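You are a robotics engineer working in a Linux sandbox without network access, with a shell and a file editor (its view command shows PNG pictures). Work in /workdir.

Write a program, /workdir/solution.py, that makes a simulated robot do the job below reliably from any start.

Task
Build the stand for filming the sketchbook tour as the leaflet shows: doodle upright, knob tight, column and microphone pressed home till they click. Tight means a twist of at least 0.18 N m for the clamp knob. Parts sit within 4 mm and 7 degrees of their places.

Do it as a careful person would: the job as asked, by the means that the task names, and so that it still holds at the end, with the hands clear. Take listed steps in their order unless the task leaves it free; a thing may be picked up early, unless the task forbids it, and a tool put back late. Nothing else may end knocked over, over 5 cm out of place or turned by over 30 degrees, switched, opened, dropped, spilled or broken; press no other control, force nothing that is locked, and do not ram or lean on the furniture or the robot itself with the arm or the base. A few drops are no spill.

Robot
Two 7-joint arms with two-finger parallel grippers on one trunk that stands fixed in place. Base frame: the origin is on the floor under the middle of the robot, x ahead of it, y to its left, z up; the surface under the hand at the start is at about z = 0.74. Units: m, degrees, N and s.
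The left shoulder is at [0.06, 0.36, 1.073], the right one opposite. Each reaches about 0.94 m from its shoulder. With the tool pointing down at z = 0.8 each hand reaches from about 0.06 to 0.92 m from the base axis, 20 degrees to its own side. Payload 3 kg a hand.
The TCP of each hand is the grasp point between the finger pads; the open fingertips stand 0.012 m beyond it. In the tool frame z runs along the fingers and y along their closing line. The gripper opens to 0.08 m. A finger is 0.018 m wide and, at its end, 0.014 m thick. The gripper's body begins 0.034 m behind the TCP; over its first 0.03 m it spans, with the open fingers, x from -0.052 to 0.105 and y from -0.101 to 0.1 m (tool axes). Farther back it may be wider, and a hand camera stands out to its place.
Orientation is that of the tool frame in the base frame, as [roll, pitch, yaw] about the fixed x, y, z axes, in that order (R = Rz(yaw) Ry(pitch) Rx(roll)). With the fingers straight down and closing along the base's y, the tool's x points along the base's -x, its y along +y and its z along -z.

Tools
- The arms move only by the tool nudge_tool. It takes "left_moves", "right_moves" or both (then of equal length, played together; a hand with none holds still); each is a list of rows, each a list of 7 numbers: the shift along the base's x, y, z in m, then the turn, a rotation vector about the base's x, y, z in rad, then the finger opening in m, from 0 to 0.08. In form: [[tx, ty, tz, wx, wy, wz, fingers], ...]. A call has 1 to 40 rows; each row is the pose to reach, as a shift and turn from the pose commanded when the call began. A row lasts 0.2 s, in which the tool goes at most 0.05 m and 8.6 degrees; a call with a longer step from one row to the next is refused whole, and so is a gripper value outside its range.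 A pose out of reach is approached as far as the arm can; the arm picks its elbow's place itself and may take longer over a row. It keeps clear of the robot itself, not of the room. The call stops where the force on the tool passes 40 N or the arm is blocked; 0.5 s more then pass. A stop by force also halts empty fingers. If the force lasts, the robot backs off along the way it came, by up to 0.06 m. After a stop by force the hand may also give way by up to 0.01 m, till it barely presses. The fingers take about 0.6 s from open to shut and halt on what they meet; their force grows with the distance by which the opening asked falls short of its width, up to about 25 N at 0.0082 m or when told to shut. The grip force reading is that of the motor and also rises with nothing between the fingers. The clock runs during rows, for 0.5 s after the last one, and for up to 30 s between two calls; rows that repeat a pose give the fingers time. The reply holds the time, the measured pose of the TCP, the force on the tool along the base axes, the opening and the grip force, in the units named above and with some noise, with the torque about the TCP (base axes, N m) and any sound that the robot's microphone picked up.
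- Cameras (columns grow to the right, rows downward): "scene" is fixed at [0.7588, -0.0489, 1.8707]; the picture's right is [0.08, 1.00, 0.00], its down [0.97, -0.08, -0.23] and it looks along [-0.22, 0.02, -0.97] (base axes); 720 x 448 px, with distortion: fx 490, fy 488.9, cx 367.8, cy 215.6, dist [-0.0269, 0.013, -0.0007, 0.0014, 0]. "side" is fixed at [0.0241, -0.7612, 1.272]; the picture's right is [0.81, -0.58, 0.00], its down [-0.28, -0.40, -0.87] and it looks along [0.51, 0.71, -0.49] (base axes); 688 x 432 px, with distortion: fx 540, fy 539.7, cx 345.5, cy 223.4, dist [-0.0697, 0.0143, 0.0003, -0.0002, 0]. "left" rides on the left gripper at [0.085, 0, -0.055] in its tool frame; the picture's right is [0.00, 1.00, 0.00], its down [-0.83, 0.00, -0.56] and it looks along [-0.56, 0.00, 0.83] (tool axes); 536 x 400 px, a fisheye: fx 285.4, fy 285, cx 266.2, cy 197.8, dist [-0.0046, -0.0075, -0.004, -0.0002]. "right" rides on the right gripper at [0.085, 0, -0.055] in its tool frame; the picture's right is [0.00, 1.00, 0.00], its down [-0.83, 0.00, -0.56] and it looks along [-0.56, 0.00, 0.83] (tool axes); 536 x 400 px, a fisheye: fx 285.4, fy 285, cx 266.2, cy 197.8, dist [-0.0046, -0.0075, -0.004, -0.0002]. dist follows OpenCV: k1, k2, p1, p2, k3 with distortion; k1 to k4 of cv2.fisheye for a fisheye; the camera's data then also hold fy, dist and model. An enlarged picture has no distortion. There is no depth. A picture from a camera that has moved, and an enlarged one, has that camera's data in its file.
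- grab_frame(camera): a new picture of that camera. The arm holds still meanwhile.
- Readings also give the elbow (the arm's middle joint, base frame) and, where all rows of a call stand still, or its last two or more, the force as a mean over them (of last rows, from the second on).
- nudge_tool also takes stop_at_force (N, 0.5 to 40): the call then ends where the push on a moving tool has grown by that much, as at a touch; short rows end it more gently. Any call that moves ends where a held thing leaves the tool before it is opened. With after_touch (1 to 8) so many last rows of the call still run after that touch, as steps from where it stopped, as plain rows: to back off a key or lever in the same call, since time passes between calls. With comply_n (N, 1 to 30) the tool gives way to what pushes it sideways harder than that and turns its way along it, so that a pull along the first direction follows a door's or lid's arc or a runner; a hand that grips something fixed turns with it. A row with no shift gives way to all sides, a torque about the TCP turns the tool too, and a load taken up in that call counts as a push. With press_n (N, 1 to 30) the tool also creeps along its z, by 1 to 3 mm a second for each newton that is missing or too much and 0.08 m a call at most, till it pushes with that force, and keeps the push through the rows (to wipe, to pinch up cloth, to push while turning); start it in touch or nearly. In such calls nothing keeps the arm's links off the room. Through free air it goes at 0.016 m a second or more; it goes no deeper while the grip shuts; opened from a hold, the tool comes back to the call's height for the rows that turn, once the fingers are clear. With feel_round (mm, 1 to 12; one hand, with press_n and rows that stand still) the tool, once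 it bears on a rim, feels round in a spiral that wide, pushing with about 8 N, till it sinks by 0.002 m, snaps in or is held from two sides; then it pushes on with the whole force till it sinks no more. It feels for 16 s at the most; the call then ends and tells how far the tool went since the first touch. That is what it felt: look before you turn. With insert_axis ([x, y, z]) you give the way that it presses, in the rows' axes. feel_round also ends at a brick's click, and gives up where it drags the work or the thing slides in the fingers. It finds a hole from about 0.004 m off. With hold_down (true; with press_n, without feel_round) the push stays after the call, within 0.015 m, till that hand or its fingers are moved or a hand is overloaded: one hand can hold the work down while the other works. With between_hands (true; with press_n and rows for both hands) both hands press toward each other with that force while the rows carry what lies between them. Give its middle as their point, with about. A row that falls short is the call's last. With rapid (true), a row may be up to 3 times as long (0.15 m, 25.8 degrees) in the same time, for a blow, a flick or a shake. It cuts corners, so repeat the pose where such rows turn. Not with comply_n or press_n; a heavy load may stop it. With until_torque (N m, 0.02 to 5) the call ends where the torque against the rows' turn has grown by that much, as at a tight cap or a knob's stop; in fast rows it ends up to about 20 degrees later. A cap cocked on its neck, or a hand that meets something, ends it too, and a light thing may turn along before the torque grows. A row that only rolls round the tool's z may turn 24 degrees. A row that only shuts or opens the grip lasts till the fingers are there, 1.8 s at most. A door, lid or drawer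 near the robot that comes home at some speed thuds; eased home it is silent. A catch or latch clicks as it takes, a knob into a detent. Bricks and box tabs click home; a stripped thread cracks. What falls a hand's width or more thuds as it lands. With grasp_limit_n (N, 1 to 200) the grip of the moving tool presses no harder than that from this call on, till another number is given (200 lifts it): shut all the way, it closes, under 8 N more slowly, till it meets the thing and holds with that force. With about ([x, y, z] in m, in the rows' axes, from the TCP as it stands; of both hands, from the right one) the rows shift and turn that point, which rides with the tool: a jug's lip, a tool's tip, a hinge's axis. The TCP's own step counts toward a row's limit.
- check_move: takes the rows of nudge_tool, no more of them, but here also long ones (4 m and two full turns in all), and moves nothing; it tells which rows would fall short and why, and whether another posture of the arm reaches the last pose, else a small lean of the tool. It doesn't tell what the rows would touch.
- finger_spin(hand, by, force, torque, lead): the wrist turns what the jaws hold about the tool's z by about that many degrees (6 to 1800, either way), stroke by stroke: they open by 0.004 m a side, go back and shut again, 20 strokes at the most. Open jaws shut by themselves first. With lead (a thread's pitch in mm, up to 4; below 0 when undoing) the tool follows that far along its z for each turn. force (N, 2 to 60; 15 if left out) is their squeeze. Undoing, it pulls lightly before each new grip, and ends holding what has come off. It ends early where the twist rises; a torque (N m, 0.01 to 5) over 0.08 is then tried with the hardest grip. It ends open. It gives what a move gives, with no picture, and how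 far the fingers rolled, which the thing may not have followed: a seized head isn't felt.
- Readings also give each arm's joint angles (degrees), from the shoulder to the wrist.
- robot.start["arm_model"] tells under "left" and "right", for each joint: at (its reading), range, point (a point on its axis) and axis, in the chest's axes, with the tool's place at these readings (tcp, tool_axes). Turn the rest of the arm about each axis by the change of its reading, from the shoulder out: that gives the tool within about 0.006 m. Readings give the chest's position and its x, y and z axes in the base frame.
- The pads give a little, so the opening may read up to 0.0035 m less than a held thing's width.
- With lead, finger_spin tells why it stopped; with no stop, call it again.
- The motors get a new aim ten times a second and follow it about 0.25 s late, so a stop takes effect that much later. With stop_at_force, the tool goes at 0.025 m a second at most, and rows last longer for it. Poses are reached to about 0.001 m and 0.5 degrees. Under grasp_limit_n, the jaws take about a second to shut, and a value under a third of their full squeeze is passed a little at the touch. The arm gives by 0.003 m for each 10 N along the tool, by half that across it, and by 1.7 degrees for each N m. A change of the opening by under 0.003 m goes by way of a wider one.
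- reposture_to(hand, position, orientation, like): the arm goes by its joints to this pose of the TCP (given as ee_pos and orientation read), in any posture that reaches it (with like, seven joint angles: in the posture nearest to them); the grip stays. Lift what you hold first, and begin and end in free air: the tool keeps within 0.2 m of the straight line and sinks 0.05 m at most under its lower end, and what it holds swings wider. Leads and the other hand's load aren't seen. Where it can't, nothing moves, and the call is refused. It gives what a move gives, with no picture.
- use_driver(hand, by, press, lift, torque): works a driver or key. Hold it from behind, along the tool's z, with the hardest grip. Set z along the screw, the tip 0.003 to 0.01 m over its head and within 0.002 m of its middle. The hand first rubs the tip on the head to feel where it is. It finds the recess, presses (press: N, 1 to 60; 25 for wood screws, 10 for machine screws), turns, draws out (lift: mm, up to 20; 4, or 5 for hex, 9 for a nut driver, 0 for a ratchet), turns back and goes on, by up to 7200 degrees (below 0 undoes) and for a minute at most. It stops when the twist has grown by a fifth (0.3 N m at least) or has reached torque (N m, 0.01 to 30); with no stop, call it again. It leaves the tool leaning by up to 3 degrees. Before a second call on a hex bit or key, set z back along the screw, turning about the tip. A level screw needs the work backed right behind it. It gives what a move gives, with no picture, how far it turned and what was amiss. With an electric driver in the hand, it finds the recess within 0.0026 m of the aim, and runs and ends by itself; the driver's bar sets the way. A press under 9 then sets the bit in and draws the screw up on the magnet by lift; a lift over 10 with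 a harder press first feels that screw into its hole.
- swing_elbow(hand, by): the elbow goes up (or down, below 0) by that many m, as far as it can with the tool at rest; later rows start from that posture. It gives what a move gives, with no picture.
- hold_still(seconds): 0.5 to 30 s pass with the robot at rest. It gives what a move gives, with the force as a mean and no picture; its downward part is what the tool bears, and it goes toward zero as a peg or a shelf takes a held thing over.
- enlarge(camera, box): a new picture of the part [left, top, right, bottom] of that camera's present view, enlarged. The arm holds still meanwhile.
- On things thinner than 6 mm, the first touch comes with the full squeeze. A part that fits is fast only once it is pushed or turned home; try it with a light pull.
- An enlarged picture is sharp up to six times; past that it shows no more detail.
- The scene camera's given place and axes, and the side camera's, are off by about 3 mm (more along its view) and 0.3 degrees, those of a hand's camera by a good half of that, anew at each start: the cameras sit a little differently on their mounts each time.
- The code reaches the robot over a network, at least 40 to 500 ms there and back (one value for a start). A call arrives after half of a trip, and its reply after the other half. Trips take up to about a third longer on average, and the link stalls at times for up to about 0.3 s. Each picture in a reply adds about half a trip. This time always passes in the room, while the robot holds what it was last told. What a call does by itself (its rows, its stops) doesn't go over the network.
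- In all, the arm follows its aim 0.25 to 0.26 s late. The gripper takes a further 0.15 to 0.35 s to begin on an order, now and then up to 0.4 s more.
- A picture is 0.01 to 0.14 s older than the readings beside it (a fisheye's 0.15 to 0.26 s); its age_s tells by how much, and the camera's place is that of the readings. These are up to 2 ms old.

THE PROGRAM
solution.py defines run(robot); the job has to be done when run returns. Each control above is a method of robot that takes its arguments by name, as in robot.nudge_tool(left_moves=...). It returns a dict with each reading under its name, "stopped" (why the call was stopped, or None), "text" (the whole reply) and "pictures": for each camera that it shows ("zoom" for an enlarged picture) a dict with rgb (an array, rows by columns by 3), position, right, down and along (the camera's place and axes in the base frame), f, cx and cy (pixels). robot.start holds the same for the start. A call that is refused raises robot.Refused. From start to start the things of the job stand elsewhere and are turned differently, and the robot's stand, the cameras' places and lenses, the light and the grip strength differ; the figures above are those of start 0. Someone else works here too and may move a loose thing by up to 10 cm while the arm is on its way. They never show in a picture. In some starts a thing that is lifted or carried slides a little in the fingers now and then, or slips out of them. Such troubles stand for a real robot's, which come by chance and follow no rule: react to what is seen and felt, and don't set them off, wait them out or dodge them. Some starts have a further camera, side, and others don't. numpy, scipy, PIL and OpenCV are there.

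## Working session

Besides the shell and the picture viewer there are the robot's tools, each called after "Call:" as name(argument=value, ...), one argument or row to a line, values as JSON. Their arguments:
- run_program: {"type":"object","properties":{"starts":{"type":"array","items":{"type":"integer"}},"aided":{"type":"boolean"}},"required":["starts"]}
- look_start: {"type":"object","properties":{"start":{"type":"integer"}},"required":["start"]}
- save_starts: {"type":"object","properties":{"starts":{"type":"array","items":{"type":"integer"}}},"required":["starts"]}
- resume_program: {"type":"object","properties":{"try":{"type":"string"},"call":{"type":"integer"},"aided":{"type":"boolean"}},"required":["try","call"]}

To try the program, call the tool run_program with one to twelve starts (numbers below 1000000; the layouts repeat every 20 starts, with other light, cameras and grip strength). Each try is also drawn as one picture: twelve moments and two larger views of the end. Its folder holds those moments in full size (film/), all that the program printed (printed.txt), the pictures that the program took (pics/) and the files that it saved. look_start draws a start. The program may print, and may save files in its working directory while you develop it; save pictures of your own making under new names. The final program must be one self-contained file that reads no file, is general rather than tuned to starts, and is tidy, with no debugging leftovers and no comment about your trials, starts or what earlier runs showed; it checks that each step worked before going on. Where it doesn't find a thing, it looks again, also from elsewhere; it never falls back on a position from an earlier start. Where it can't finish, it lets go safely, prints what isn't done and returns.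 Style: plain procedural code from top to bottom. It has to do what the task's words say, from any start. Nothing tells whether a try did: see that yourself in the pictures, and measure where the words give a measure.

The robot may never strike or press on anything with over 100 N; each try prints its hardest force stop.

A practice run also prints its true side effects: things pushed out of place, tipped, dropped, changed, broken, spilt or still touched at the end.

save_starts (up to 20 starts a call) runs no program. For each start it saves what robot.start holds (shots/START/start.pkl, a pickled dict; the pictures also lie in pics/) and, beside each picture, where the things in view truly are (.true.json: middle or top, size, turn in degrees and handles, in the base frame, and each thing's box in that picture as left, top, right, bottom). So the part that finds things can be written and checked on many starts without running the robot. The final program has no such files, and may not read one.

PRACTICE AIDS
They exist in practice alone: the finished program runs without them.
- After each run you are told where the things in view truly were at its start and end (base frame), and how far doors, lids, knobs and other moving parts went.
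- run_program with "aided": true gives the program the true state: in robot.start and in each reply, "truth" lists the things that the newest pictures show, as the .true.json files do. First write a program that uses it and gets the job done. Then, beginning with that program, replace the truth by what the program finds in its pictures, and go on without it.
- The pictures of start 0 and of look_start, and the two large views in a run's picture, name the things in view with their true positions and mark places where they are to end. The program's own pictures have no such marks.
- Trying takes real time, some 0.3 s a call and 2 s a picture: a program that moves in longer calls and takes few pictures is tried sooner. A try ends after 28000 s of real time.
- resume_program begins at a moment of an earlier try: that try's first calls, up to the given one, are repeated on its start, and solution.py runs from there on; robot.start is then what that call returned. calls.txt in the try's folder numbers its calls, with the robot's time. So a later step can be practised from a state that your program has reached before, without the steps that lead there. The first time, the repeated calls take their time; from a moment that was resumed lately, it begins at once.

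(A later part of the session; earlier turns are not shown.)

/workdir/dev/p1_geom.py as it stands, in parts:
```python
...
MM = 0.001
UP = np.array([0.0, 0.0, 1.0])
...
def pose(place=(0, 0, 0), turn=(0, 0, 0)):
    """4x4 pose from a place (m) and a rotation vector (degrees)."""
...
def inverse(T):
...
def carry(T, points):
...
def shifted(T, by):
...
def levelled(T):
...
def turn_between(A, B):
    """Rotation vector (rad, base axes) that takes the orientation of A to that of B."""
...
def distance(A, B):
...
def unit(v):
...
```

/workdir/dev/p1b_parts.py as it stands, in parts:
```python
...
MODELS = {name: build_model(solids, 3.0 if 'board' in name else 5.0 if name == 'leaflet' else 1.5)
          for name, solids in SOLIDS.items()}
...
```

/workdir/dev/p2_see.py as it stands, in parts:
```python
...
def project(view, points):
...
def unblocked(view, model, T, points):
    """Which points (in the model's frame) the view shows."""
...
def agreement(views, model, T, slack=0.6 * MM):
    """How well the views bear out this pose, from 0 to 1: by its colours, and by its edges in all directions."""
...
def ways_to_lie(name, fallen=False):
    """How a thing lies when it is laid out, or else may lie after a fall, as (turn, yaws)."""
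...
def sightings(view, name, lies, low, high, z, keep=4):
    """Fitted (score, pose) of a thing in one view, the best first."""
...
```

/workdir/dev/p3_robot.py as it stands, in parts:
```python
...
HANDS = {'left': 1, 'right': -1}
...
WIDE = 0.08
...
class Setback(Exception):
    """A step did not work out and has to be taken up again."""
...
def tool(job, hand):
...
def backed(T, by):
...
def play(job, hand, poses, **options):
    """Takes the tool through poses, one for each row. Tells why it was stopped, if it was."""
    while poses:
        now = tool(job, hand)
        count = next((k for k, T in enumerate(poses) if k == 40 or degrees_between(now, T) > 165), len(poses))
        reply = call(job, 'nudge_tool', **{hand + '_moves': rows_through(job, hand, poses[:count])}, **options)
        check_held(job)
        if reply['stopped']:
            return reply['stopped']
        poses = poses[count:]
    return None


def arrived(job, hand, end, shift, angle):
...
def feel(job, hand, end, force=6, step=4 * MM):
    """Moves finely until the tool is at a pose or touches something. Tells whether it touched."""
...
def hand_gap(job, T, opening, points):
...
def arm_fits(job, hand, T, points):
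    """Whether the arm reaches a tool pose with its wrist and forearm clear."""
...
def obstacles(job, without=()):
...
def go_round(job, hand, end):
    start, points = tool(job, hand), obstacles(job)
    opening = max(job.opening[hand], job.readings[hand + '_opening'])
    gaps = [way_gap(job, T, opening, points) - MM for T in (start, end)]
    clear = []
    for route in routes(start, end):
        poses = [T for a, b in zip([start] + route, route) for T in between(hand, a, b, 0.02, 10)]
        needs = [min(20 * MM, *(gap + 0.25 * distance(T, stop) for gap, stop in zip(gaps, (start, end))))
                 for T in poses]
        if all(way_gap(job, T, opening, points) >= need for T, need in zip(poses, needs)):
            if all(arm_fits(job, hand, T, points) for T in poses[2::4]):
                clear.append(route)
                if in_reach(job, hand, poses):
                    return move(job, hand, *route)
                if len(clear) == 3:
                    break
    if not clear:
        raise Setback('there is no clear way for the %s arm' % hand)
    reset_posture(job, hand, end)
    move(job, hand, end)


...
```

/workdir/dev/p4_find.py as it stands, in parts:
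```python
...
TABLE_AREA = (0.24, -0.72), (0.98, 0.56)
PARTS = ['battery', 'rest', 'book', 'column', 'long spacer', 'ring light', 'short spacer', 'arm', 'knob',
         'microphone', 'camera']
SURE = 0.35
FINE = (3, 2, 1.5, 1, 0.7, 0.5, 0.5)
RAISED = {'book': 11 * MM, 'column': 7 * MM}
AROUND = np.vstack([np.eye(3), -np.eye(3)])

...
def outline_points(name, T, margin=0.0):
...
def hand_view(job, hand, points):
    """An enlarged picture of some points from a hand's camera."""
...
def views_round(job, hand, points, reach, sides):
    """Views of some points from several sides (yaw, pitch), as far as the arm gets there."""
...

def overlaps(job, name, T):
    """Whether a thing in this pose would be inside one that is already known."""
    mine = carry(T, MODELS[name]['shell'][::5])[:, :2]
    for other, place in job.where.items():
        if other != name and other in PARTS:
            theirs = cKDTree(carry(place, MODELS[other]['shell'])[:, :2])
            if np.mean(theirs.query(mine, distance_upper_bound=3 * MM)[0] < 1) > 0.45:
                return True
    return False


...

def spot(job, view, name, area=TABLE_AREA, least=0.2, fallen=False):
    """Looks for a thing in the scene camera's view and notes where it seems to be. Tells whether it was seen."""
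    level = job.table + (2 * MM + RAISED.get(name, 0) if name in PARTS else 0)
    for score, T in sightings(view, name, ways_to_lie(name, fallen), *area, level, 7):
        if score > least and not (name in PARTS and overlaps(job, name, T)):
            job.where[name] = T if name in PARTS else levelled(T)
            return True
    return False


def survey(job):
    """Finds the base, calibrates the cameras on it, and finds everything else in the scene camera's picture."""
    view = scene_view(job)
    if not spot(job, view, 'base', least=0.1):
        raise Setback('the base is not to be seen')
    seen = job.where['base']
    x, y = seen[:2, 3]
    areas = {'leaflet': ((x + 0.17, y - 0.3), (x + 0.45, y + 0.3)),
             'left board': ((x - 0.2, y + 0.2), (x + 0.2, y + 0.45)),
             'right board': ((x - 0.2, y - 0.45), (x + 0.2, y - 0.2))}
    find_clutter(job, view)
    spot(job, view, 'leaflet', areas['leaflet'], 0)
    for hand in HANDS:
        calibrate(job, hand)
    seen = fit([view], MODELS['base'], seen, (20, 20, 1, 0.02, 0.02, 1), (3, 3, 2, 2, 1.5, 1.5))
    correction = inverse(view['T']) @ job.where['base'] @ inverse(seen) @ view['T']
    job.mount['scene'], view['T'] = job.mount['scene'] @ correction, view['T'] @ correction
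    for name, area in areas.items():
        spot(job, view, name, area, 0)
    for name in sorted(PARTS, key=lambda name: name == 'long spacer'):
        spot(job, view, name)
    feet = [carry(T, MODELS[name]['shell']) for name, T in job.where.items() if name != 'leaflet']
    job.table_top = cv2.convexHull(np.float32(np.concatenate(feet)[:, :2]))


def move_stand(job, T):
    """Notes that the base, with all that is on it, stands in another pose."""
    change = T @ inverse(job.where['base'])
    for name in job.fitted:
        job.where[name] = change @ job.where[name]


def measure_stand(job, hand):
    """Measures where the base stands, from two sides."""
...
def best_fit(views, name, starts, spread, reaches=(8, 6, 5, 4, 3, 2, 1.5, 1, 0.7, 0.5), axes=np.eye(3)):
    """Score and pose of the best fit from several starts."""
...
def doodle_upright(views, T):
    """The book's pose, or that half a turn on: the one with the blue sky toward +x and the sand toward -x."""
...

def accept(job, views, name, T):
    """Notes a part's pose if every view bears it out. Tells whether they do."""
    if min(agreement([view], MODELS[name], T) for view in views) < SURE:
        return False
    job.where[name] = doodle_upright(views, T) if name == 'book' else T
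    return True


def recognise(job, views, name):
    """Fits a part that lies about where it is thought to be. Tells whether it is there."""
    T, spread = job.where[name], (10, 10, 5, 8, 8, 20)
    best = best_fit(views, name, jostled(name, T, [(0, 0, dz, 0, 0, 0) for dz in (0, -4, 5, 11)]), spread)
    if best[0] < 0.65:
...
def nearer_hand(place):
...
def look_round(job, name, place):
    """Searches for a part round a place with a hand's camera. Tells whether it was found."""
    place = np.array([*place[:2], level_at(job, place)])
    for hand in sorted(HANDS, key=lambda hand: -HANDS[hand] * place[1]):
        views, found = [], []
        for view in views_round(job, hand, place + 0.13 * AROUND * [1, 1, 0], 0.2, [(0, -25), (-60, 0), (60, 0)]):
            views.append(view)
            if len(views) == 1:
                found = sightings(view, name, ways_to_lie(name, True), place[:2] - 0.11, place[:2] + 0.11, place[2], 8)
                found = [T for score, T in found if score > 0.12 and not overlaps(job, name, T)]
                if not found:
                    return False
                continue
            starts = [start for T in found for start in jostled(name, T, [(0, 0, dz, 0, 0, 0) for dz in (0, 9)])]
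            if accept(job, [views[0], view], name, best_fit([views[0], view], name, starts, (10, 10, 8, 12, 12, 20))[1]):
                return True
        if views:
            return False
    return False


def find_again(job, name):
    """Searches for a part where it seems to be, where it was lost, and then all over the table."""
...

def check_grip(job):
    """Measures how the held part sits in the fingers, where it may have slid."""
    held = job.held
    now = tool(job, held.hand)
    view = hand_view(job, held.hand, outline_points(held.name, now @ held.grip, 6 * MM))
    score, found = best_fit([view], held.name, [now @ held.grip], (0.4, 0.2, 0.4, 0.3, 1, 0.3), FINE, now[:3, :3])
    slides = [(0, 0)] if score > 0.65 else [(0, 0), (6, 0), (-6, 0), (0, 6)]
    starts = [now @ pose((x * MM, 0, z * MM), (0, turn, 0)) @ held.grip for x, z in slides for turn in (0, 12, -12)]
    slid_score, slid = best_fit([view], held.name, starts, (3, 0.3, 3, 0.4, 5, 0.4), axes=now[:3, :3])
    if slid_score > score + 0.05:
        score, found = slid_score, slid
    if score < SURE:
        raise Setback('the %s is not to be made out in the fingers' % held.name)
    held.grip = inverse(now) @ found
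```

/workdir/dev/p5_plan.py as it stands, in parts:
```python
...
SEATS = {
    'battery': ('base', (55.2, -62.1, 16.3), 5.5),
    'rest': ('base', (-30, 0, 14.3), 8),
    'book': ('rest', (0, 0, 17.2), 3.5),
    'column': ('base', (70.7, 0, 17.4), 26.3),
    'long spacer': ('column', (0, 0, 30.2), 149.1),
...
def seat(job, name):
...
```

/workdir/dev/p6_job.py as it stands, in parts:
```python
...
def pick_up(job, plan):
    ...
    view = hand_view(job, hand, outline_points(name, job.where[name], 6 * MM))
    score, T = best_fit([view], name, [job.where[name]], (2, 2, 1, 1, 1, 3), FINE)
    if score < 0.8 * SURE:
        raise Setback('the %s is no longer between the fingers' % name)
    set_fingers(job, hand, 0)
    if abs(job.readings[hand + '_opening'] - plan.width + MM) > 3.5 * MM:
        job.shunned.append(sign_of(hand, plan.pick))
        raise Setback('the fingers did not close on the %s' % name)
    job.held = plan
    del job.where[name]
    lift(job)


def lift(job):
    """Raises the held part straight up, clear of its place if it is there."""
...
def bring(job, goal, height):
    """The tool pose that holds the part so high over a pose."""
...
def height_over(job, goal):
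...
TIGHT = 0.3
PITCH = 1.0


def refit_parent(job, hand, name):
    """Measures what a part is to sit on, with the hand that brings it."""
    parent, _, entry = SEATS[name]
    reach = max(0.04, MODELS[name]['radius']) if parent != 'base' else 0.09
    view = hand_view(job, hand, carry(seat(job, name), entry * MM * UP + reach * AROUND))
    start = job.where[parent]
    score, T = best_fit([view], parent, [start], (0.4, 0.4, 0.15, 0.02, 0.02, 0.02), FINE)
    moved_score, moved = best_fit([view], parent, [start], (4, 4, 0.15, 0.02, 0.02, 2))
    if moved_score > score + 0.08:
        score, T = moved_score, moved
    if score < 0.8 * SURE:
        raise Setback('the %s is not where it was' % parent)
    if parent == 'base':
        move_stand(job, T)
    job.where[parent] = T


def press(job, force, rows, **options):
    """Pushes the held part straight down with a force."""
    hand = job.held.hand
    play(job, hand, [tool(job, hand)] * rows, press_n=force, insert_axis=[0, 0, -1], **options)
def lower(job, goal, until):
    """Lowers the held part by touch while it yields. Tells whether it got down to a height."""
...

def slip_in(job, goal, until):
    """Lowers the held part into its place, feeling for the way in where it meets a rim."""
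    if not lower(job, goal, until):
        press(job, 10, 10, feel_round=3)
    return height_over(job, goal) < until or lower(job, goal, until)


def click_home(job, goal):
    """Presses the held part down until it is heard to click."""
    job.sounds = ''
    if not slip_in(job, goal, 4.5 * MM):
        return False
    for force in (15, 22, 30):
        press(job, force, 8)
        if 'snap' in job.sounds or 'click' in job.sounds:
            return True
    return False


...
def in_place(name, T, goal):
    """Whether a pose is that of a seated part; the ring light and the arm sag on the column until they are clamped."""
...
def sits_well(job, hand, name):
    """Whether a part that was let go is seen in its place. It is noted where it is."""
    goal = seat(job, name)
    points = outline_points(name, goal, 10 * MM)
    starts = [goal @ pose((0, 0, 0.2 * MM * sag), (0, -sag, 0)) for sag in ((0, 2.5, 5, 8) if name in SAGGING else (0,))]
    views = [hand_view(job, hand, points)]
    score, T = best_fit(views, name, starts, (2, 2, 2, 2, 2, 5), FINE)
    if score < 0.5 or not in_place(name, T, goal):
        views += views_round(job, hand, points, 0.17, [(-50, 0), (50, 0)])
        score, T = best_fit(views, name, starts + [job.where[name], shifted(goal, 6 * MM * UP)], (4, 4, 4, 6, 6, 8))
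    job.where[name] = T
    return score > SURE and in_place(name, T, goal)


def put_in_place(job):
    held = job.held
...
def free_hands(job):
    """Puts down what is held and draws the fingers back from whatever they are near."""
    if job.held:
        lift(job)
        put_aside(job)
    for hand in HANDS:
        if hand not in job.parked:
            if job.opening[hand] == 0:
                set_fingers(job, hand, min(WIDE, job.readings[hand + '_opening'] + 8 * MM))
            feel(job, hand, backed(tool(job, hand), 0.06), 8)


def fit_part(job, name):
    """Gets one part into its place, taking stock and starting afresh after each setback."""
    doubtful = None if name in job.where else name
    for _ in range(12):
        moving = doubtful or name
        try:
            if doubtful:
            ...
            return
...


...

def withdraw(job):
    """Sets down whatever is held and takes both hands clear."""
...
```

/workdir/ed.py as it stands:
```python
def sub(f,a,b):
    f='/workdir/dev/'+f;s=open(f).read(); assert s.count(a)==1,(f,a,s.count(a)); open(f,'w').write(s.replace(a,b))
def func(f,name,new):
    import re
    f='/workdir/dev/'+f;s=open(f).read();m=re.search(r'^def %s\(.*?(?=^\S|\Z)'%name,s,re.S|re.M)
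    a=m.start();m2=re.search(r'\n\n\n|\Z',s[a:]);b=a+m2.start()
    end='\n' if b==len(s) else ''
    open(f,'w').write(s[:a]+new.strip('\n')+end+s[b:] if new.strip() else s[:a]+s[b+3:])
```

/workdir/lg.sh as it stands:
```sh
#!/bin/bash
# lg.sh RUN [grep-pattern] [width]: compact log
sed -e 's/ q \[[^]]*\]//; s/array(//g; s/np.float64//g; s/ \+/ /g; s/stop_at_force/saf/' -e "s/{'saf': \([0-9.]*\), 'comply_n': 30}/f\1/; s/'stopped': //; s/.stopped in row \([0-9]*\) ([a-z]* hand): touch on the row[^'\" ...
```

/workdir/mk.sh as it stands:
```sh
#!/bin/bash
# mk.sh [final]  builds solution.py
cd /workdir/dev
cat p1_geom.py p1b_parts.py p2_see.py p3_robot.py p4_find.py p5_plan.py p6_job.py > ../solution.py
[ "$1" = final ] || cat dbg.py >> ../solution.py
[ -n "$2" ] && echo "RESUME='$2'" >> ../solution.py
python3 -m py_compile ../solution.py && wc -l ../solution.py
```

```bash
cd /workdir; python3 - <<'E'
from ed import *
# ---- seeing
sub('p4_find.py','''AROUND = np.vstack''','''DULL = ('rest', 'ring light', 'arm', 'column', 'long spacer')
AROUND = np.vstack''')
func('p4_find.py','overlaps','''
def blanked(job, view, name):
    """The view with the known things painted out that might be taken for a part."""
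    rgb = view['rgb'].copy()
    for other, T in job.where.items():
        if other != name and 'board' not in other and (name in DULL or other == 'leaflet' and name in PARTS):
            faces = MODELS[other]['faces']
            faces = carry(T, faces[faces[..., 2].max(1) > 15 * MM] if other == 'base' else faces)
            for quad in project(view, faces[carry(inverse(view['T']), faces)[..., 2].max(1) > 0.02]):
                cv2.fillConvexPoly(rgb, np.int32(quad), (0, 0, 255))
    return dict(view, rgb=rgb, slopes={}, blockers=[])
''')
func('p4_find.py','spot','''
def spot(job, view, name, area=TABLE_AREA, least=0.2, fallen=False):
    """Looks for a thing in the scene camera's view and notes where it seems to be. Tells how well it was seen."""
    level = job.table + (2 * MM + RAISED.get(name, 0) if name in PARTS else 0)
    for score, T in sightings(blanked(job, view, name), name, ways_to_lie(name, fallen), *area, level, 7)[:1]:
        if score > least:
            job.where[name] = T if name in PARTS else levelled(T)
            return score
    return 0
''')
sub('p4_find.py','''    for name in sorted(PARTS, key=lambda name: name == 'long spacer'):
        spot(job, view, name)
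    feet = [carry(T, MODELS[name]['shell']) for name, T in job.where.items() if name != 'leaflet']
    job.table_top = cv2.convexHull(np.float32(np.concatenate(feet)[:, :2]))
''','''    unsure = [name for name in [name for name in PARTS if name not in DULL] + list(DULL) if spot(job, view, name) < 0.46]
    for name in unsure:
        find_again(job, name)
    feet = [carry(T, MODELS[name]['shell']) for name, T in job.where.items() if name != 'leaflet']
    job.table_top = cv2.convexHull(np.float32(np.concatenate(feet)[:, :2]))
''')
func('p4_find.py','accept','''
def accept(job, views, name, T):
    """Notes a part's pose if it is possible, enough of it is in sight and every view bears it out. Tells whether it is so."""
    model = MODELS[name]
    points = model['skin'][::5]
    in_sight = max(unblocked(view, model, T, points).mean() for view in views)
    sunk = job.table - carry(T, points)[:, 2].min()
    if in_sight < 0.12 or sunk > 7 * MM or min(agreement([view], model, T) for view in views) < SURE:
        return False
    job.where[name] = doodle_upright(views, T) if name == 'book' else T
    return True
''')
sub('p4_find.py','''                found = sightings(view, name, ways_to_lie(name, True), place[:2] - 0.11, place[:2] + 0.11, place[2], 8)
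                found = [T for score, T in found if score > 0.12 and not overlaps(job, name, T)]
''','''                found = sightings(blanked(job, view, name), name, ways_to_lie(name, True),
                                  place[:2] - 0.11, place[:2] + 0.11, place[2], 8)
                found = [T for score, T in found if score > 0.2]
''')
func('p4_find.py','check_grip','''
def measure_grip(job, spread):
    """A view of the held part, and the score and pose of a fit that stays close to how it is thought to sit."""
    held = job.held
    now = tool(job, held.hand)
    view = hand_view(job, held.hand, outline_points(held.name, now @ held.grip, 6 * MM))
    return view, *best_fit([view], held.name, [now @ held.grip], spread, FINE, now[:3, :3])


def check_grip(job):
    """Measures how the held part sits in the fingers. One view says little about depth, so it takes much to show a slide."""
    held = job.held
    now = tool(job, held.hand)
    view, score, found = measure_grip(job, (0.3, 0.5, 0.3, 0.3, 1, 0.3))
    fall = np.degrees(np.arctan2(-now[2, 0], -now[2, 2]))
    axes = (now @ pose(turn=(0, fall, 0)))[:3, :3]
    for gain, slides, spread in [(0.05, [(0, 0), (0, 5)], (0.3, 0.5, 4, 0.4, 5, 0.4)),
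                                 (0.12, [(0, 0), (6, 0), (-6, 0), (0, 10)], (3, 0.5, 3, 0.4, 5, 0.4))]:
        if score < 0.78 - gain:
            starts = [now @ pose((0, 0, 0), (0, fall, 0)) @ pose((x * MM, 0, z * MM), (0, turn - fall, 0)) @ held.grip
                      for x, z in slides for turn in (0, 12, -12)]
            slid_score, slid = best_fit([view], held.name, starts, spread, axes=axes)
            if slid_score > score + gain:
                score, found = slid_score, slid
    if score < SURE:
        raise Setback('the %s is not to be made out in the fingers' % held.name)
    held.grip = inverse(now) @ found
''')
# ---- ways
func('p3_robot.py','routes','''
def routes(hand, start, end):
    """Ways from one tool pose to another, from straight to high and drawn in."""
    yield [end]
    for pull in (0, 0.06, 0.14, 0.3):
        for rise in (0, 0.04, 0.08, 0.13, 0.2):
            height = max(start[2, 3], end[2, 3]) + rise
            inward = [(0.42, 0.3 * HANDS[hand]) - T[:2, 3] for T in (start, end)]
            yield [shifted(T, (*unit(way) * min(pull, np.linalg.norm(way)), height - T[2, 3]))
                   for T, way in zip((start, end), inward)] + [end]
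''')
sub('p3_robot.py','for route in routes(start, end):','for route in routes(hand, start, end):')
sub('p3_robot.py','if all(arm_fits(job, hand, T, points) for T in poses[2::4]):','if all(arm_fits(job, hand, T, points) for T in poses[3::4]):')
# ---- picking
sub('p6_job.py','''    job.held = plan
    del job.where[name]
    lift(job)
''','''    now = tool(job, hand)
    off = inverse(now) @ job.where[name] if plan.pick is None else inverse(now) @ plan.pick
    plan.grip = pose(off[:3, 3] * [1, 0, 1], np.degrees(turn_between(np.eye(4), off)) * [0, 1, 0]) @ plan.grip
    job.held = plan
    del job.where[name]
    _, score, T = measure_grip(job, (1, 0.6, 0.3, 0.5, 1, 0.5))
    if score > SURE:
        plan.grip = inverse(now) @ T
    lift(job)
'''.replace("inverse(now) @ job.where[name] if plan.pick is None else ",""))
func('p6_job.py','refit_parent','''
def refit_parent(job, hand, name):
    """Measures what a part is to sit on, with the hand that brings it."""
    parent, _, entry = SEATS[name]
    reach = max(0.04, MODELS[name]['radius']) if parent != 'base' else 0.09
    view = hand_view(job, hand, carry(seat(job, name), entry * MM * UP + reach * AROUND))
    start = job.where[parent]
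    score, T = best_fit([view], parent, [start], (0.4, 0.4, 0.15, 0.02, 0.02, 0.02), FINE)
    moved_score, moved = best_fit([view], parent, [start], (4, 4, 0.15, 0.02, 0.02, 2))
    if moved_score > score + 0.08:
        score, T = moved_score, moved
    if score < SURE:
        view = hand_view(job, hand, outline_points('base', job.where['base']))
        if best_fit([view], 'base', [job.where['base']], (1, 1, 0.5, 0.1, 0.1, 0.5), FINE)[0] < SURE:
            raise Setback('the stand is not where it was')
    elif parent == 'base' or distance(start, T) > 2.5 * MM:
        move_stand(job, T @ inverse(start) @ job.where['base'])
    else:
        job.where[parent] = T
''')
func('p6_job.py','slip_in','''
def slip_in(job, goal, until):
    """Lowers the held part into its place. Where it meets a rim, it is lifted a little and tried to each side."""
    name, hand = job.held.name, job.held.hand
    step = PLAY.get(name, 2.5) * MM
    offsets = [far * step * np.array([np.cos(a), np.sin(a), 0])
               for far, first in [(1, 0), (1.75, 30), (2.2, 0)] for a in np.radians(first + np.array([0, 180, 60, 240, 120, 300]))]
    for offset in offsets:
        if lower(job, goal, until):
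            return True
        height = height_over(job, goal)
        if height < (SEATS[name][2] - 16) * MM:
            break
        feel(job, hand, shifted(tool(job, hand), 2.5 * MM * UP), 12)
        feel(job, hand, bring(job, shifted(goal, offset), height + 2.5 * MM))
    press(job, 10, 10, feel_round=2)
    return height_over(job, goal) < until or lower(job, goal, until)
''')
sub('p6_job.py','''PITCH = 1.0
''','''PITCH = 1.0
PLAY = {'book': 1.2, 'rest': 1.8, 'knob': 1.8, 'microphone': 1.8}
''')
sub('p6_job.py','''        views += views_round(job, hand, points, 0.17, [(-50, 0), (50, 0)])
        score, T = best_fit(views, name, starts + [job.where[name], shifted(goal, 6 * MM * UP)], (4, 4, 4, 6, 6, 8))
''','''        views += views_round(job, hand, points, 0.17, [(-50, 0), (50, 0)])
        score, T = best_fit(views, name, starts + [job.where[name], shifted(goal, 6 * MM * UP)], (4, 4, 4, 6, 6, 8))
    if score > SURE and not in_place(name, T, goal):
        job.where[name] = T
        measure_stand(job, hand)
        goal = seat(job, name)
''')
sub('p6_job.py','''            feel(job, hand, backed(tool(job, hand), 0.06), 8)
''','''            if hand_gap(job, tool(job, hand), WIDE, obstacles(job)) < 20 * MM:
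                feel(job, hand, backed(tool(job, hand), 0.06), 8)
''')
E
grep -n "overlaps\|cKDTree" dev/p*.py; python3 - <<'E'
import re
s=open('/workdir/dev/p4_find.py').read()
print(s[s.index('def survey'):s.index('def move_stand')])
E
```

```text
dev/p1_geom.py:5:from scipy.spatial import cKDTree
dev/p5_plan.py:142:    tree = cKDTree(np.array(poses)[:, :2, 3])
dev/p5_plan.py:205:    trees = {z: cKDTree(things[things[:, 2] > z + 2 * MM, :2]) for z in set(spots[:, 2])}
def survey(job):
    """Finds the base, calibrates the cameras on it, and finds everything else in the scene camera's picture."""
    view = scene_view(job)
    if not spot(job, view, 'base', least=0.1):
        raise Setback('the base is not to be seen')
    seen = job.where['base']
    x, y = seen[:2, 3]
    areas = {'leaflet': ((x + 0.17, y - 0.3), (x + 0.45, y + 0.3)),
             'left board': ((x - 0.2, y + 0.2), (x + 0.2, y + 0.45)),
             'right board': ((x - 0.2, y - 0.45), (x + 0.2, y - 0.2))}
    find_clutter(job, view)
    spot(job, view, 'leaflet', areas['leaflet'], 0)
    for hand in HANDS:
        calibrate(job, hand)
    seen = fit([view], MODELS['base'], seen, (20, 20, 1, 0.02, 0.02, 1), (3, 3, 2, 2, 1.5, 1.5))
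    correction = inverse(view['T']) @ job.where['base'] @ inverse(seen) @ view['T']
    job.mount['scene'], view['T'] = job.mount['scene'] @ correction, view['T'] @ correction
    for name, area in areas.items():
        spot(job, view, name, area, 0)
    unsure = [name for name in [name for name in PARTS if name not in DULL] + list(DULL) if spot(job, view, name) < 0.46]
    for name in unsure:
        find_again(job, name)
    feet = [carry(T, MODELS[name]['shell']) for name, T in job.where.items() if name != 'leaflet']
    job.table_top = cv2.convexHull(np.float32(np.concatenate(feet)[:, :2]))
```

```bash
cd /workdir; python3 - <<'E'
from ed import *
sub('p6_job.py','''def withdraw(job):''','''def look_over(job):
    """Looks at the finished stand from two sides. Tells which parts are not seen in their places."""
    hand = nearer_hand(job.where['base'][:3, 3])
    measure_stand(job, hand)
    points = np.concatenate([outline_points(name, job.where[name]) for name in PARTS])
    views = list(views_round(job, hand, points, 0.26, [(-70, 15), (70, 15)]))
    astray = []
    for name in PARTS:
        score, T = best_fit(views, name, [seat(job, name)], (1.5, 1.5, 1.5, 1.5, 1.5, 3), FINE)
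        if score < 0.2 or not in_place(name, T, seat(job, name)):
            astray.append(name)
    return astray


def withdraw(job):''')
sub('p6_job.py','''                fit_part(job, name)
    except''','''                fit_part(job, name)
        print(look_over(job))
    except''')
E
./mk.sh
```

```text
2054 ../solution.py
```

Call:
run_program(
  starts=[21,24,23,25],
  aided=true,
)

```text
start 21: the program ran to its end; ended at 1253 s after 561 calls; force stops 0; side effects: none; picture: runs/015_start21/film.png
truly, at the start (base frame, m): long spacer middle [0.675, -0.445, 0.77], turned -154.0 degrees; ring light middle [0.473, 0.23, 0.757], turned -94.0 degrees; short spacer middle [0.667, -0.53, 0.758], turned 96.0 degrees; camera arm middle [0.676, -0.294, 0.751], turned 5.0 degrees; small camera middle [0.372, -0.179, 0.758], turned 120.0 degrees; battery pack middle [0.368, -0.063, 0.75], turned 46.0 degrees; book rest middle [0.478, -0.365, 0.756], turned -90.0 degrees; open doodle book middle [0.383, -0.475, 0.758], turned -90.0 degrees; square column middle [0.616, 0.17, 0.763], turned -110.0 degrees; clamp knob middle [0.527, -0.5, 0.755], turned 132.0 degrees; microphone middle [0.439, -0.227, 0.761], turned 22.0 degrees; filming stand base middle [0.56, -0.1, 0.762], turned -90.0 degrees; filming stand leaflet middle [0.843, -0.074, 0.873], turned -89.0 degrees; stand parts board middle [0.505, 0.17, 0.749], turned -94.0 degrees; stand parts board middle [0.483, -0.405, 0.747], turned -90.0 degrees
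truly, at the end (base frame, m): long spacer middle [0.63, -0.099, 0.818], turned 179.0 degrees; ring light middle [0.561, -0.098, 0.859], turned -91.0 degrees; short spacer middle [0.63, -0.099, 0.888], turned -91.0 degrees; camera arm middle [0.575, -0.098, 0.916], turned -91.0 degrees; small camera middle [0.531, -0.097, 0.917], turned 89.0 degrees; battery pack middle [0.616, -0.162, 0.766], turned -90.0 degrees; book rest middle [0.531, -0.099, 0.766], turned -90.0 degrees; open doodle book middle [0.531, -0.099, 0.776], turned -90.0 degrees; square column middle [0.63, -0.099, 0.847], turned -91.0 degrees; clamp knob middle [0.63, -0.099, 0.936], turned -180.0 degrees; microphone middle [0.582, -0.099, 0.936], turned -9.0 degrees
Setback: the long spacer slipped out of the fingers
Setback: the ring light slipped out of the fingers
Setback: the short spacer slipped out of the fingers
Setback: the short spacer slipped out of the fingers
Setback: the arm slipped out of the fingers
Setback: no grip takes the arm toward its place
[]
The stand is built.

start 24: the program ran to its end; ended at 314 s after 170 calls; force stops 0; side effects: none; picture: runs/015_start24/film.png
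truly, at the start (base frame, m): long spacer middle [0.416, -0.263, 0.776], turned 30.0 degrees; ring light middle [0.48, 0.315, 0.757], turned -93.0 degrees; short spacer middle [0.558, -0.381, 0.763], turned -167.0 degrees; camera arm middle [0.527, -0.266, 0.757], turned 14.0 degrees; small camera middle [0.725, 0.281, 0.758], turned 68.0 degrees; battery pack middle [0.371, 0.015, 0.75], turned -124.0 degrees; book rest middle [0.439, -0.475, 0.75], turned -21.0 degrees; open doodle book middle [0.41, -0.345, 0.758], turned -90.0 degrees; square column middle [0.624, 0.257, 0.763], turned -109.0 degrees; clamp knob middle [0.338, -0.152, 0.749], turned 79.0 degrees; microphone middle [0.632, -0.247, 0.767], turned 28.0 degrees; stand parts board middle [0.51, -0.275, 0.747], turned -90.0 degrees; filming stand base middle [0.56, 0.0, 0.762], turned -90.0 degrees; yellow t-shirt middle [0.711, -0.578, 0.777], its own corners (two of the hem, then the upper outer ends) [[0.63, -0.534, 0.742], [0.798, -0.509, 0.752], [0.776, -0.564, 0.741], [0.676, -0.579, 0.741]], the middle of its top edge [0.798, -0.639, 0.746], 19% lying open; filming stand leaflet middle [0.824, -0.05, 0.873], turned -88.0 degrees; stand parts board middle [0.514, 0.256, 0.749], turned -93.0 degrees
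truly, at the end (base frame, m): long spacer middle [0.63, 0.0, 0.818], turned 91.0 degrees; ring light middle [0.48, 0.315, 0.757], turned -93.0 degrees; short spacer middle [0.558, -0.381, 0.763], turned -167.0 degrees; camera arm middle [0.527, -0.266, 0.757], turned 14.0 degrees; small camera middle [0.725, 0.281, 0.758], turned 68.0 degrees; battery pack middle [0.616, -0.062, 0.766], turned 90.0 degrees; book rest middle [0.53, 0.001, 0.766], turned 90.0 degrees; open doodle book middle [0.53, 0.001, 0.776], turned -90.0 degrees; square column middle [0.63, 0.0, 0.847], turned -90.0 degrees; clamp knob middle [0.338, -0.152, 0.749], turned 79.0 degrees; microphone middle [0.632, -0.247, 0.767], turned 28.0 degrees; filming stand base middle [0.56, 0.0, 0.762], turned -90.0 degrees; filming stand leaflet middle [0.824, -0.05, 0.873], turned -88.0 degrees; stand parts board middle [0.514, 0.256, 0.749], turned -93.0 degrees; stand parts board middle [0.51, -0.275, 0.747], turned -90.0 degrees
Setback: there is no clear way for the right arm
Setback: there is no clear way for the right arm
Setback: there is no clear way for the right arm
Setback: there is no clear way for the right arm
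Setback: there is no clear way for the right arm
Setback: there is no clear way for the right arm
Setback: there is no clear way for the right arm
Setback: there is no clear way for the right arm
Setback: there is no clear way for the right arm
Setback: there is no clear way for the right arm
Setback: there is no clear way for the right arm
Setback: there is no clear way for the right arm
Giving up: the ring light could not be fitted
Setback: there is no clear way for the right arm
Setback: there is no clear way for the right arm
Setback: there is no clear way for the right arm
Not fitted: ring light, short spacer, arm, knob, microphone, camera

start 23: the program ran to its end; ended at 2329 s after 1077 calls; force stops 0; side effects: rig shelf is still touched; picture: runs/015_start23/film.png
truly, at the start (base frame, m): long spacer middle [0.813, 0.063, 0.77], turned -15.0 degrees; ring light middle [0.573, 0.383, 0.757], turned -90.0 degrees; short spacer middle [0.512, -0.005, 0.758], turned -123.0 degrees; camera arm middle [0.744, -0.278, 0.757], turned -28.0 degrees; small camera middle [0.499, 0.163, 0.758], turned 152.0 degrees; battery pack middle [0.551, 0.279, 0.761], turned -38.0 degrees; book rest middle [0.613, -0.192, 0.756], turned -92.0 degrees; open doodle book middle [0.513, -0.298, 0.758], turned -92.0 degrees; square column middle [0.72, 0.332, 0.763], turned -98.0 degrees; clamp knob middle [0.806, -0.153, 0.749], turned 28.0 degrees; microphone middle [0.702, -0.081, 0.761], turned 75.0 degrees; stand parts board middle [0.616, -0.232, 0.747], turned -92.0 degrees; stand parts board middle [0.61, 0.325, 0.749], turned -90.0 degrees; filming stand base middle [0.66, 0.05, 0.762], turned -90.0 degrees
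truly, at the end (base frame, m): long spacer middle [0.727, 0.045, 0.818], turned 179.0 degrees; ring light middle [0.659, 0.046, 0.857], turned -91.0 degrees; short spacer middle [0.728, 0.045, 0.888], turned -91.0 degrees; camera arm middle [0.741, -0.278, 1.285], turned -28.0 degrees; small camera middle [0.499, 0.163, 0.758], turned 152.0 degrees; battery pack middle [0.712, -0.016, 0.766], turned 89.0 degrees; book rest middle [0.628, 0.046, 0.766], turned -91.0 degrees; open doodle book middle [0.628, 0.047, 0.776], turned -90.0 degrees; square column middle [0.728, 0.045, 0.847], turned -91.0 degrees; clamp knob middle [0.806, -0.153, 0.749], turned 28.0 degrees; microphone middle [0.702, -0.081, 0.761], turned 75.0 degrees
Setback: there is no clear way for the left arm
Setback: the long spacer does not go home
Setback: the long spacer does not go home
Setback: the long spacer does not go home
Setback: the long spacer does not go home
Setback: the long spacer does not go home
Setback: the long spacer does not go home
Setback: the long spacer does not go home
Setback: the long spacer does not go home
Setback: the robot refused a call: it found no way there; nothing moved
Setback: there is no clear way for the right arm
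Setback: there is no room to put the arm down
Setback: there is no room to put the arm down
Setback: there is no room to put the arm down
Setback: there is no room to put the arm down
Setback: there is no room to put the arm down
Setback: there is no room to put the arm down
Setback: there is no room to put the arm down
Setback: there is no room to put the arm down
Setback: there is no room to put the arm down
Setback: there is no room to put the arm down
Setback: there is no room to put the arm down
Giving up: the arm could not be fitted
Setback: there is no room to put the arm down
Setback: there is no room to put the arm down
Setback: there is no room to put the arm down
Not fitted: arm, knob, microphone, camera

start 25: the program ran to its end; ended at 1574 s after 1004 calls; force stops 0; side effects: none; picture: runs/015_start25/film.png
truly, at the start (base frame, m): long spacer middle [0.736, -0.08, 0.77], turned -26.0 degrees; ring light middle [0.541, 0.392, 0.757], turned -91.0 degrees; short spacer middle [0.577, -0.392, 0.758], turned 88.0 degrees; camera arm middle [0.703, -0.334, 0.756], turned 63.0 degrees; small camera middle [0.432, 0.138, 0.758], turned 34.0 degrees; battery pack middle [0.425, 0.026, 0.75], turned -96.0 degrees; book rest middle [0.552, -0.225, 0.756], turned 86.0 degrees; open doodle book middle [0.448, -0.274, 0.758], turned -102.0 degrees; square column middle [0.687, 0.339, 0.763], turned -107.0 degrees; clamp knob middle [0.396, -0.124, 0.749], turned -36.0 degrees; microphone middle [0.581, -0.088, 0.761], turned 134.0 degrees; stand parts board middle [0.577, 0.333, 0.749], turned -91.0 degrees; filming stand base middle [0.61, 0.05, 0.762], turned -90.0 degrees; stand parts board middle [0.56, -0.225, 0.747],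 turned -102.0 degrees; filming stand leaflet middle [0.881, 0.041, 0.873], turned -93.0 degrees
truly, at the end (base frame, m): long spacer middle [0.68, 0.051, 0.818], turned 90.0 degrees; ring light middle [0.612, 0.05, 0.857], turned -90.0 degrees; short spacer middle [0.68, 0.05, 0.888], turned -180.0 degrees; camera arm middle [0.624, 0.051, 0.913], turned -90.0 degrees; small camera middle [0.432, 0.138, 0.758], turned 34.0 degrees; battery pack middle [0.665, -0.012, 0.766], turned -90.0 degrees; book rest middle [0.58, 0.051, 0.766], turned 90.0 degrees; open doodle book middle [0.581, 0.051, 0.776], turned -90.0 degrees; square column middle [0.68, 0.05, 0.847], turned -90.0 degrees; clamp knob middle [0.396, -0.124, 0.749], turned -36.0 degrees; microphone middle [0.682, -0.086, 0.75], turned -67.0 degrees
Setback: the battery is not where it was
Setback: no grip takes the rest toward its place
Setback: the rest slipped out of the fingers
Setback: no grip takes the book toward its place
Setback: the arm slipped out of the fingers
Setback: the arm does not sit in its place
Setback: the arm does not sit in its place
Setback: the arm does not sit in its place
Setback: the arm does not sit in its place
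Setback: the arm does not sit in its place
Setback: the arm does not sit in its place
Setback: the arm does not sit in its place
Setback: the arm does not sit in its place
Setback: the arm does not sit in its place
Setback: the arm does not sit in its place
Setback: the arm does not sit in its place
Giving up: the arm could not be fitted
Not fitted: arm, knob, microphone, camera
```

```bash
cd /workdir; ./lg.sh 015_start21 . 150 | grep -B5 -A1 'slipped' | cut -c1-170; ./lg.sh 015_start21 'cpu|look_over' 150
```

```text
 #177 t351.4 r 14 f6 [670.8 -438.9 803.7 116.1 -40.3 -19.9] F [-0.3, 0.8, 0.0] o 0.0397 
fit pick_up long spacer v [178] x1 score 0.77 moved [-0.09 0.05 -0.41] [0.03 -0.04 -0.32] err [-1.2 1.5 2.9]
 #179 t353.9 r 3 [670.8 -438.9 803.8 116.1 -40.3 -19.9] F [-0.5, 0.1, -0.2] o 0.0254 
fit measure_grip long spacer v [180] x1 score 0.77 moved [-0.02 0.45 0.03] [0.03 -0.26 0.04] err [-1.1 2. 3.3]
 #181 t357.6 r 13 f12 [670.4 -438.6 842.3 116.1 -40.3 -19.9] F [0.1, -0.6, 0.6] o 0.0001 {'stopped in row 12 (right hand): the held thing left the too
SETBACK the long spacer slipped out of the fingers
 #182 t359.5 r 3 [670.4 -438.5 841.9 116.1 -40.3 -19.9] F [-0.1, 0.0, -0.2] o 0.0081 
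--
fit pick_up ring light v [234] x1 score 0.59 moved [0.04 -0.14 0.26] [-0.03 0.46 0.07] err [-0.5 0.1 4.7]
 #235 t466.9 r 3 [500.9 227.8 764.3 176.6 -0.9 -15.4] F [-0.3, -0.3, -0.6] o 0.015 
fit measure_grip ring light v [236] x1 score 0.59 moved [-0.07 0.04 -0.11] [-0.12 -0.44 0.15] err [-0.6 -0.5 4.6]
 #237 t470.9 r 13 f12 [501. 228.4 808.8 176.7 -1. -15.4] F [0.0, 0.0, -0.8] o 0.015 
 #239 t474.9 r 23 [537.7 95.9 1009.1 177.9 -0.9 -15.7] F [0.0, -2.1, -0.3] o 0.0 {'stopped in row 14 (right hand): the held thing left the tool; the c
SETBACK the ring light slipped out of the fingers
 #240 t476.7 r 3 [537.2 99.5 1008.8 178.1 -0.7 -15.6] F [-0.4, -0.6, -0.3] o 0.0078 
--
fit pick_up short spacer v [300] x1 score 0.71 moved [0.11 -0.37 -0.41] [0.07 0.08 -0.14] err [-0.2 1.1 3.1]
 #301 t608.0 r 3 [667. -528.3 774.1 -83.4 -0.2 -0.4] F [0.7, -0.2, 0.0] o 0.0255 
fit measure_grip short spacer v [302] x1 score 0.68 moved [-0.05 -0.38 0.09] [0.13 0.01 -0.15] err [-0.3 1.4 3.5]
 #303 t612.0 r 13 f12 [666.8 -528.2 819.3 -83.4 -0.2 -0.4] F [-0.4, -0.2, -0.2] o 0.0255 
 #305 t615.9 r 30 [660.9 -452.1 1023.2 -53.3 -0.4 -0.2] F [-0.1, 1.0, -0.3] o 0.0 {'stopped in row 13 (right hand): the held thing left the tool; the 
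SETBACK the short spacer slipped out of the fingers
 #306 t617.9 r 3 [660.7 -453.6 1022.4 -53.5 -0.4 -0.2] F [0.0, 0.1, 0.3] o 0.0079 
--
fit pick_up short spacer v [335] x1 score 0.71 moved [-0.13 -0.25 0.45] [-0.23 -0.01 -0.09] err [-1. 1.5 3.1]
 #336 t658.8 r 3 [667.8 -526.4 773.6 -81.9 0.1 0.3] F [0.6, 0.6, 0.1] o 0.0256 
fit measure_grip short spacer v [337] x1 score 0.69 moved [-0.58 -0.18 -0.17] [-0.05 -0.1 -0.06] err [-0.4 1.1 2.8]
 #338 t662.8 r 13 f12 [668. -526.5 818.5 -81.9 0.1 0.3] F [-0.5, -0.2, -0.4] o 0.0256 
 #340 t665.7 r 31 [665.6 -524.1 1022. -80.8 0.1 0.] F [-1.1, -0.3, -0.4] o 0.0 {'stopped in row 9 (right hand): the held thing left the tool; the comm
SETBACK the short spacer slipped out of the fingers
 #341 t667.6 r 3 [665.9 -524.4 1022.4 -80.8 -0. 0.] F [-0.7, -1.0, -0.3] o 0.0081 
--
fit pick_up arm v [395] x1 score 0.63 moved [0.28 -0.1 0.72] [-0.42 0.08 0.12] err [-0.5 1.4 3.3]
 #396 t762.2 r 3 [679.1 -336. 756.1 -85.3 -0.1 -0.1] F [0.5, -0.4, -0.2] o 0.0645 
fit measure_grip arm v [397] x1 score 0.54 moved [0.02 -0.39 -0.18] [0.08 -0.76 0.11] err [-0.9 0.6 2.8]
 #398 t766.2 r 13 f12 [679.1 -335.5 800.7 -85.3 -0.1 -0.1] F [-0.1, -0.4, 0.3] o 0.0645 
 #400 t771.1 r 30 [641.4 -274.9 1008.1 -16.9 0. -0.2] F [0.7, 0.1, 0.8] o 0.0 {'stopped in row 19 (right hand): the held thing left the tool; the comm
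SETBACK the arm slipped out of the fingers
 #401 t772.9 r 3 [641.5 -275.2 1008. -16.9 -0.1 -0.2] F [0.3, -1.0, -0.1] o 0.0081 
survey {'left': [-0.0, 2.0, -2.9], 'right': [0.6, 0.5, -1.5], 'scene': [-5.0, 4.2, -4.2]} {'left': [1.18, 1.09, 1.01]), 'right': [1.38, 1.37, 1.29])} 
===== battery at call 41 cpu 51
===== rest at call 66 cpu 52
===== book at call 92 cpu 56
===== column at call 117 cpu 60
===== long spacer at call 165 cpu 70
===== ring light at call 224 cpu 88
===== short spacer at call 290 cpu 111
===== arm at call 384 cpu 122
===== knob at call 471 cpu 179
===== microphone at call 501 cpu 191
===== camera at call 524 cpu 193
fit look_over battery v [556, 559] x1 score 0.63 moved [0.39 -1.16 -1.3] [-0. 0. -0.08] err [0.4 -0.3 1.1]
fit look_over rest v [556, 559] x1 score 0.48 moved [-0.5 0.63 -0.5] [0.38 -0.11 0.36] err [-1. 0.2 0.]
fit look_over book v [556, 559] x1 score 0.53 moved [-0.18 0.36 -1.03] [0.15 0.13 0.3] err [-0.5 0.5 -0.1]
fit look_over column v [556, 559] x1 score 0.35 moved [-0.38 0.31 0.71] [0.25 0.25 -0.25] err [0.8 0.4 2.9]
fit look_over long spacer v [556, 559] x1 score 0.56 moved [-0.04 1.7 -0.59] [-0.09 -0.39 -1.54] err [0.6 -0. 1.1]
fit look_over ring light v [556, 559] x1 score 0.37 moved [-1.33 2.23 0.74] [0.64 0.54 -0.09] err [-0.1 -1. 2.5]
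fit look_over short spacer v [556, 559] x1 score 0.80 moved [-0.03 1.75 -0.1] [0.4 -0.29 -1.49] err [0.6 0. 1.1]
fit look_over arm v [556, 559] x1 score 0.32 moved [-0.05 1.4 -0.3] [2.5 -0.88 0.35] err [-0.6 -1.8 1.4]
fit look_over knob v [556, 559] x1 score 0.57 moved [-0.51 1.74 0.68] [0.18 -0.24 -9.57] err [0.2 0. 2.4]
fit look_over microphone v [556, 559] x1 score 0.75 moved [-1.29 1.81 0.27] [-0.19 -0.37 -0.1] err [0.1 0.5 2.1]
fit look_over camera v [556, 559] x1 score 0.72 moved [-0.83 2.38 -0.05] [-0.43 -0.52 -0.39] err [-0.7 -0.5 2.1]
cpu 197
```

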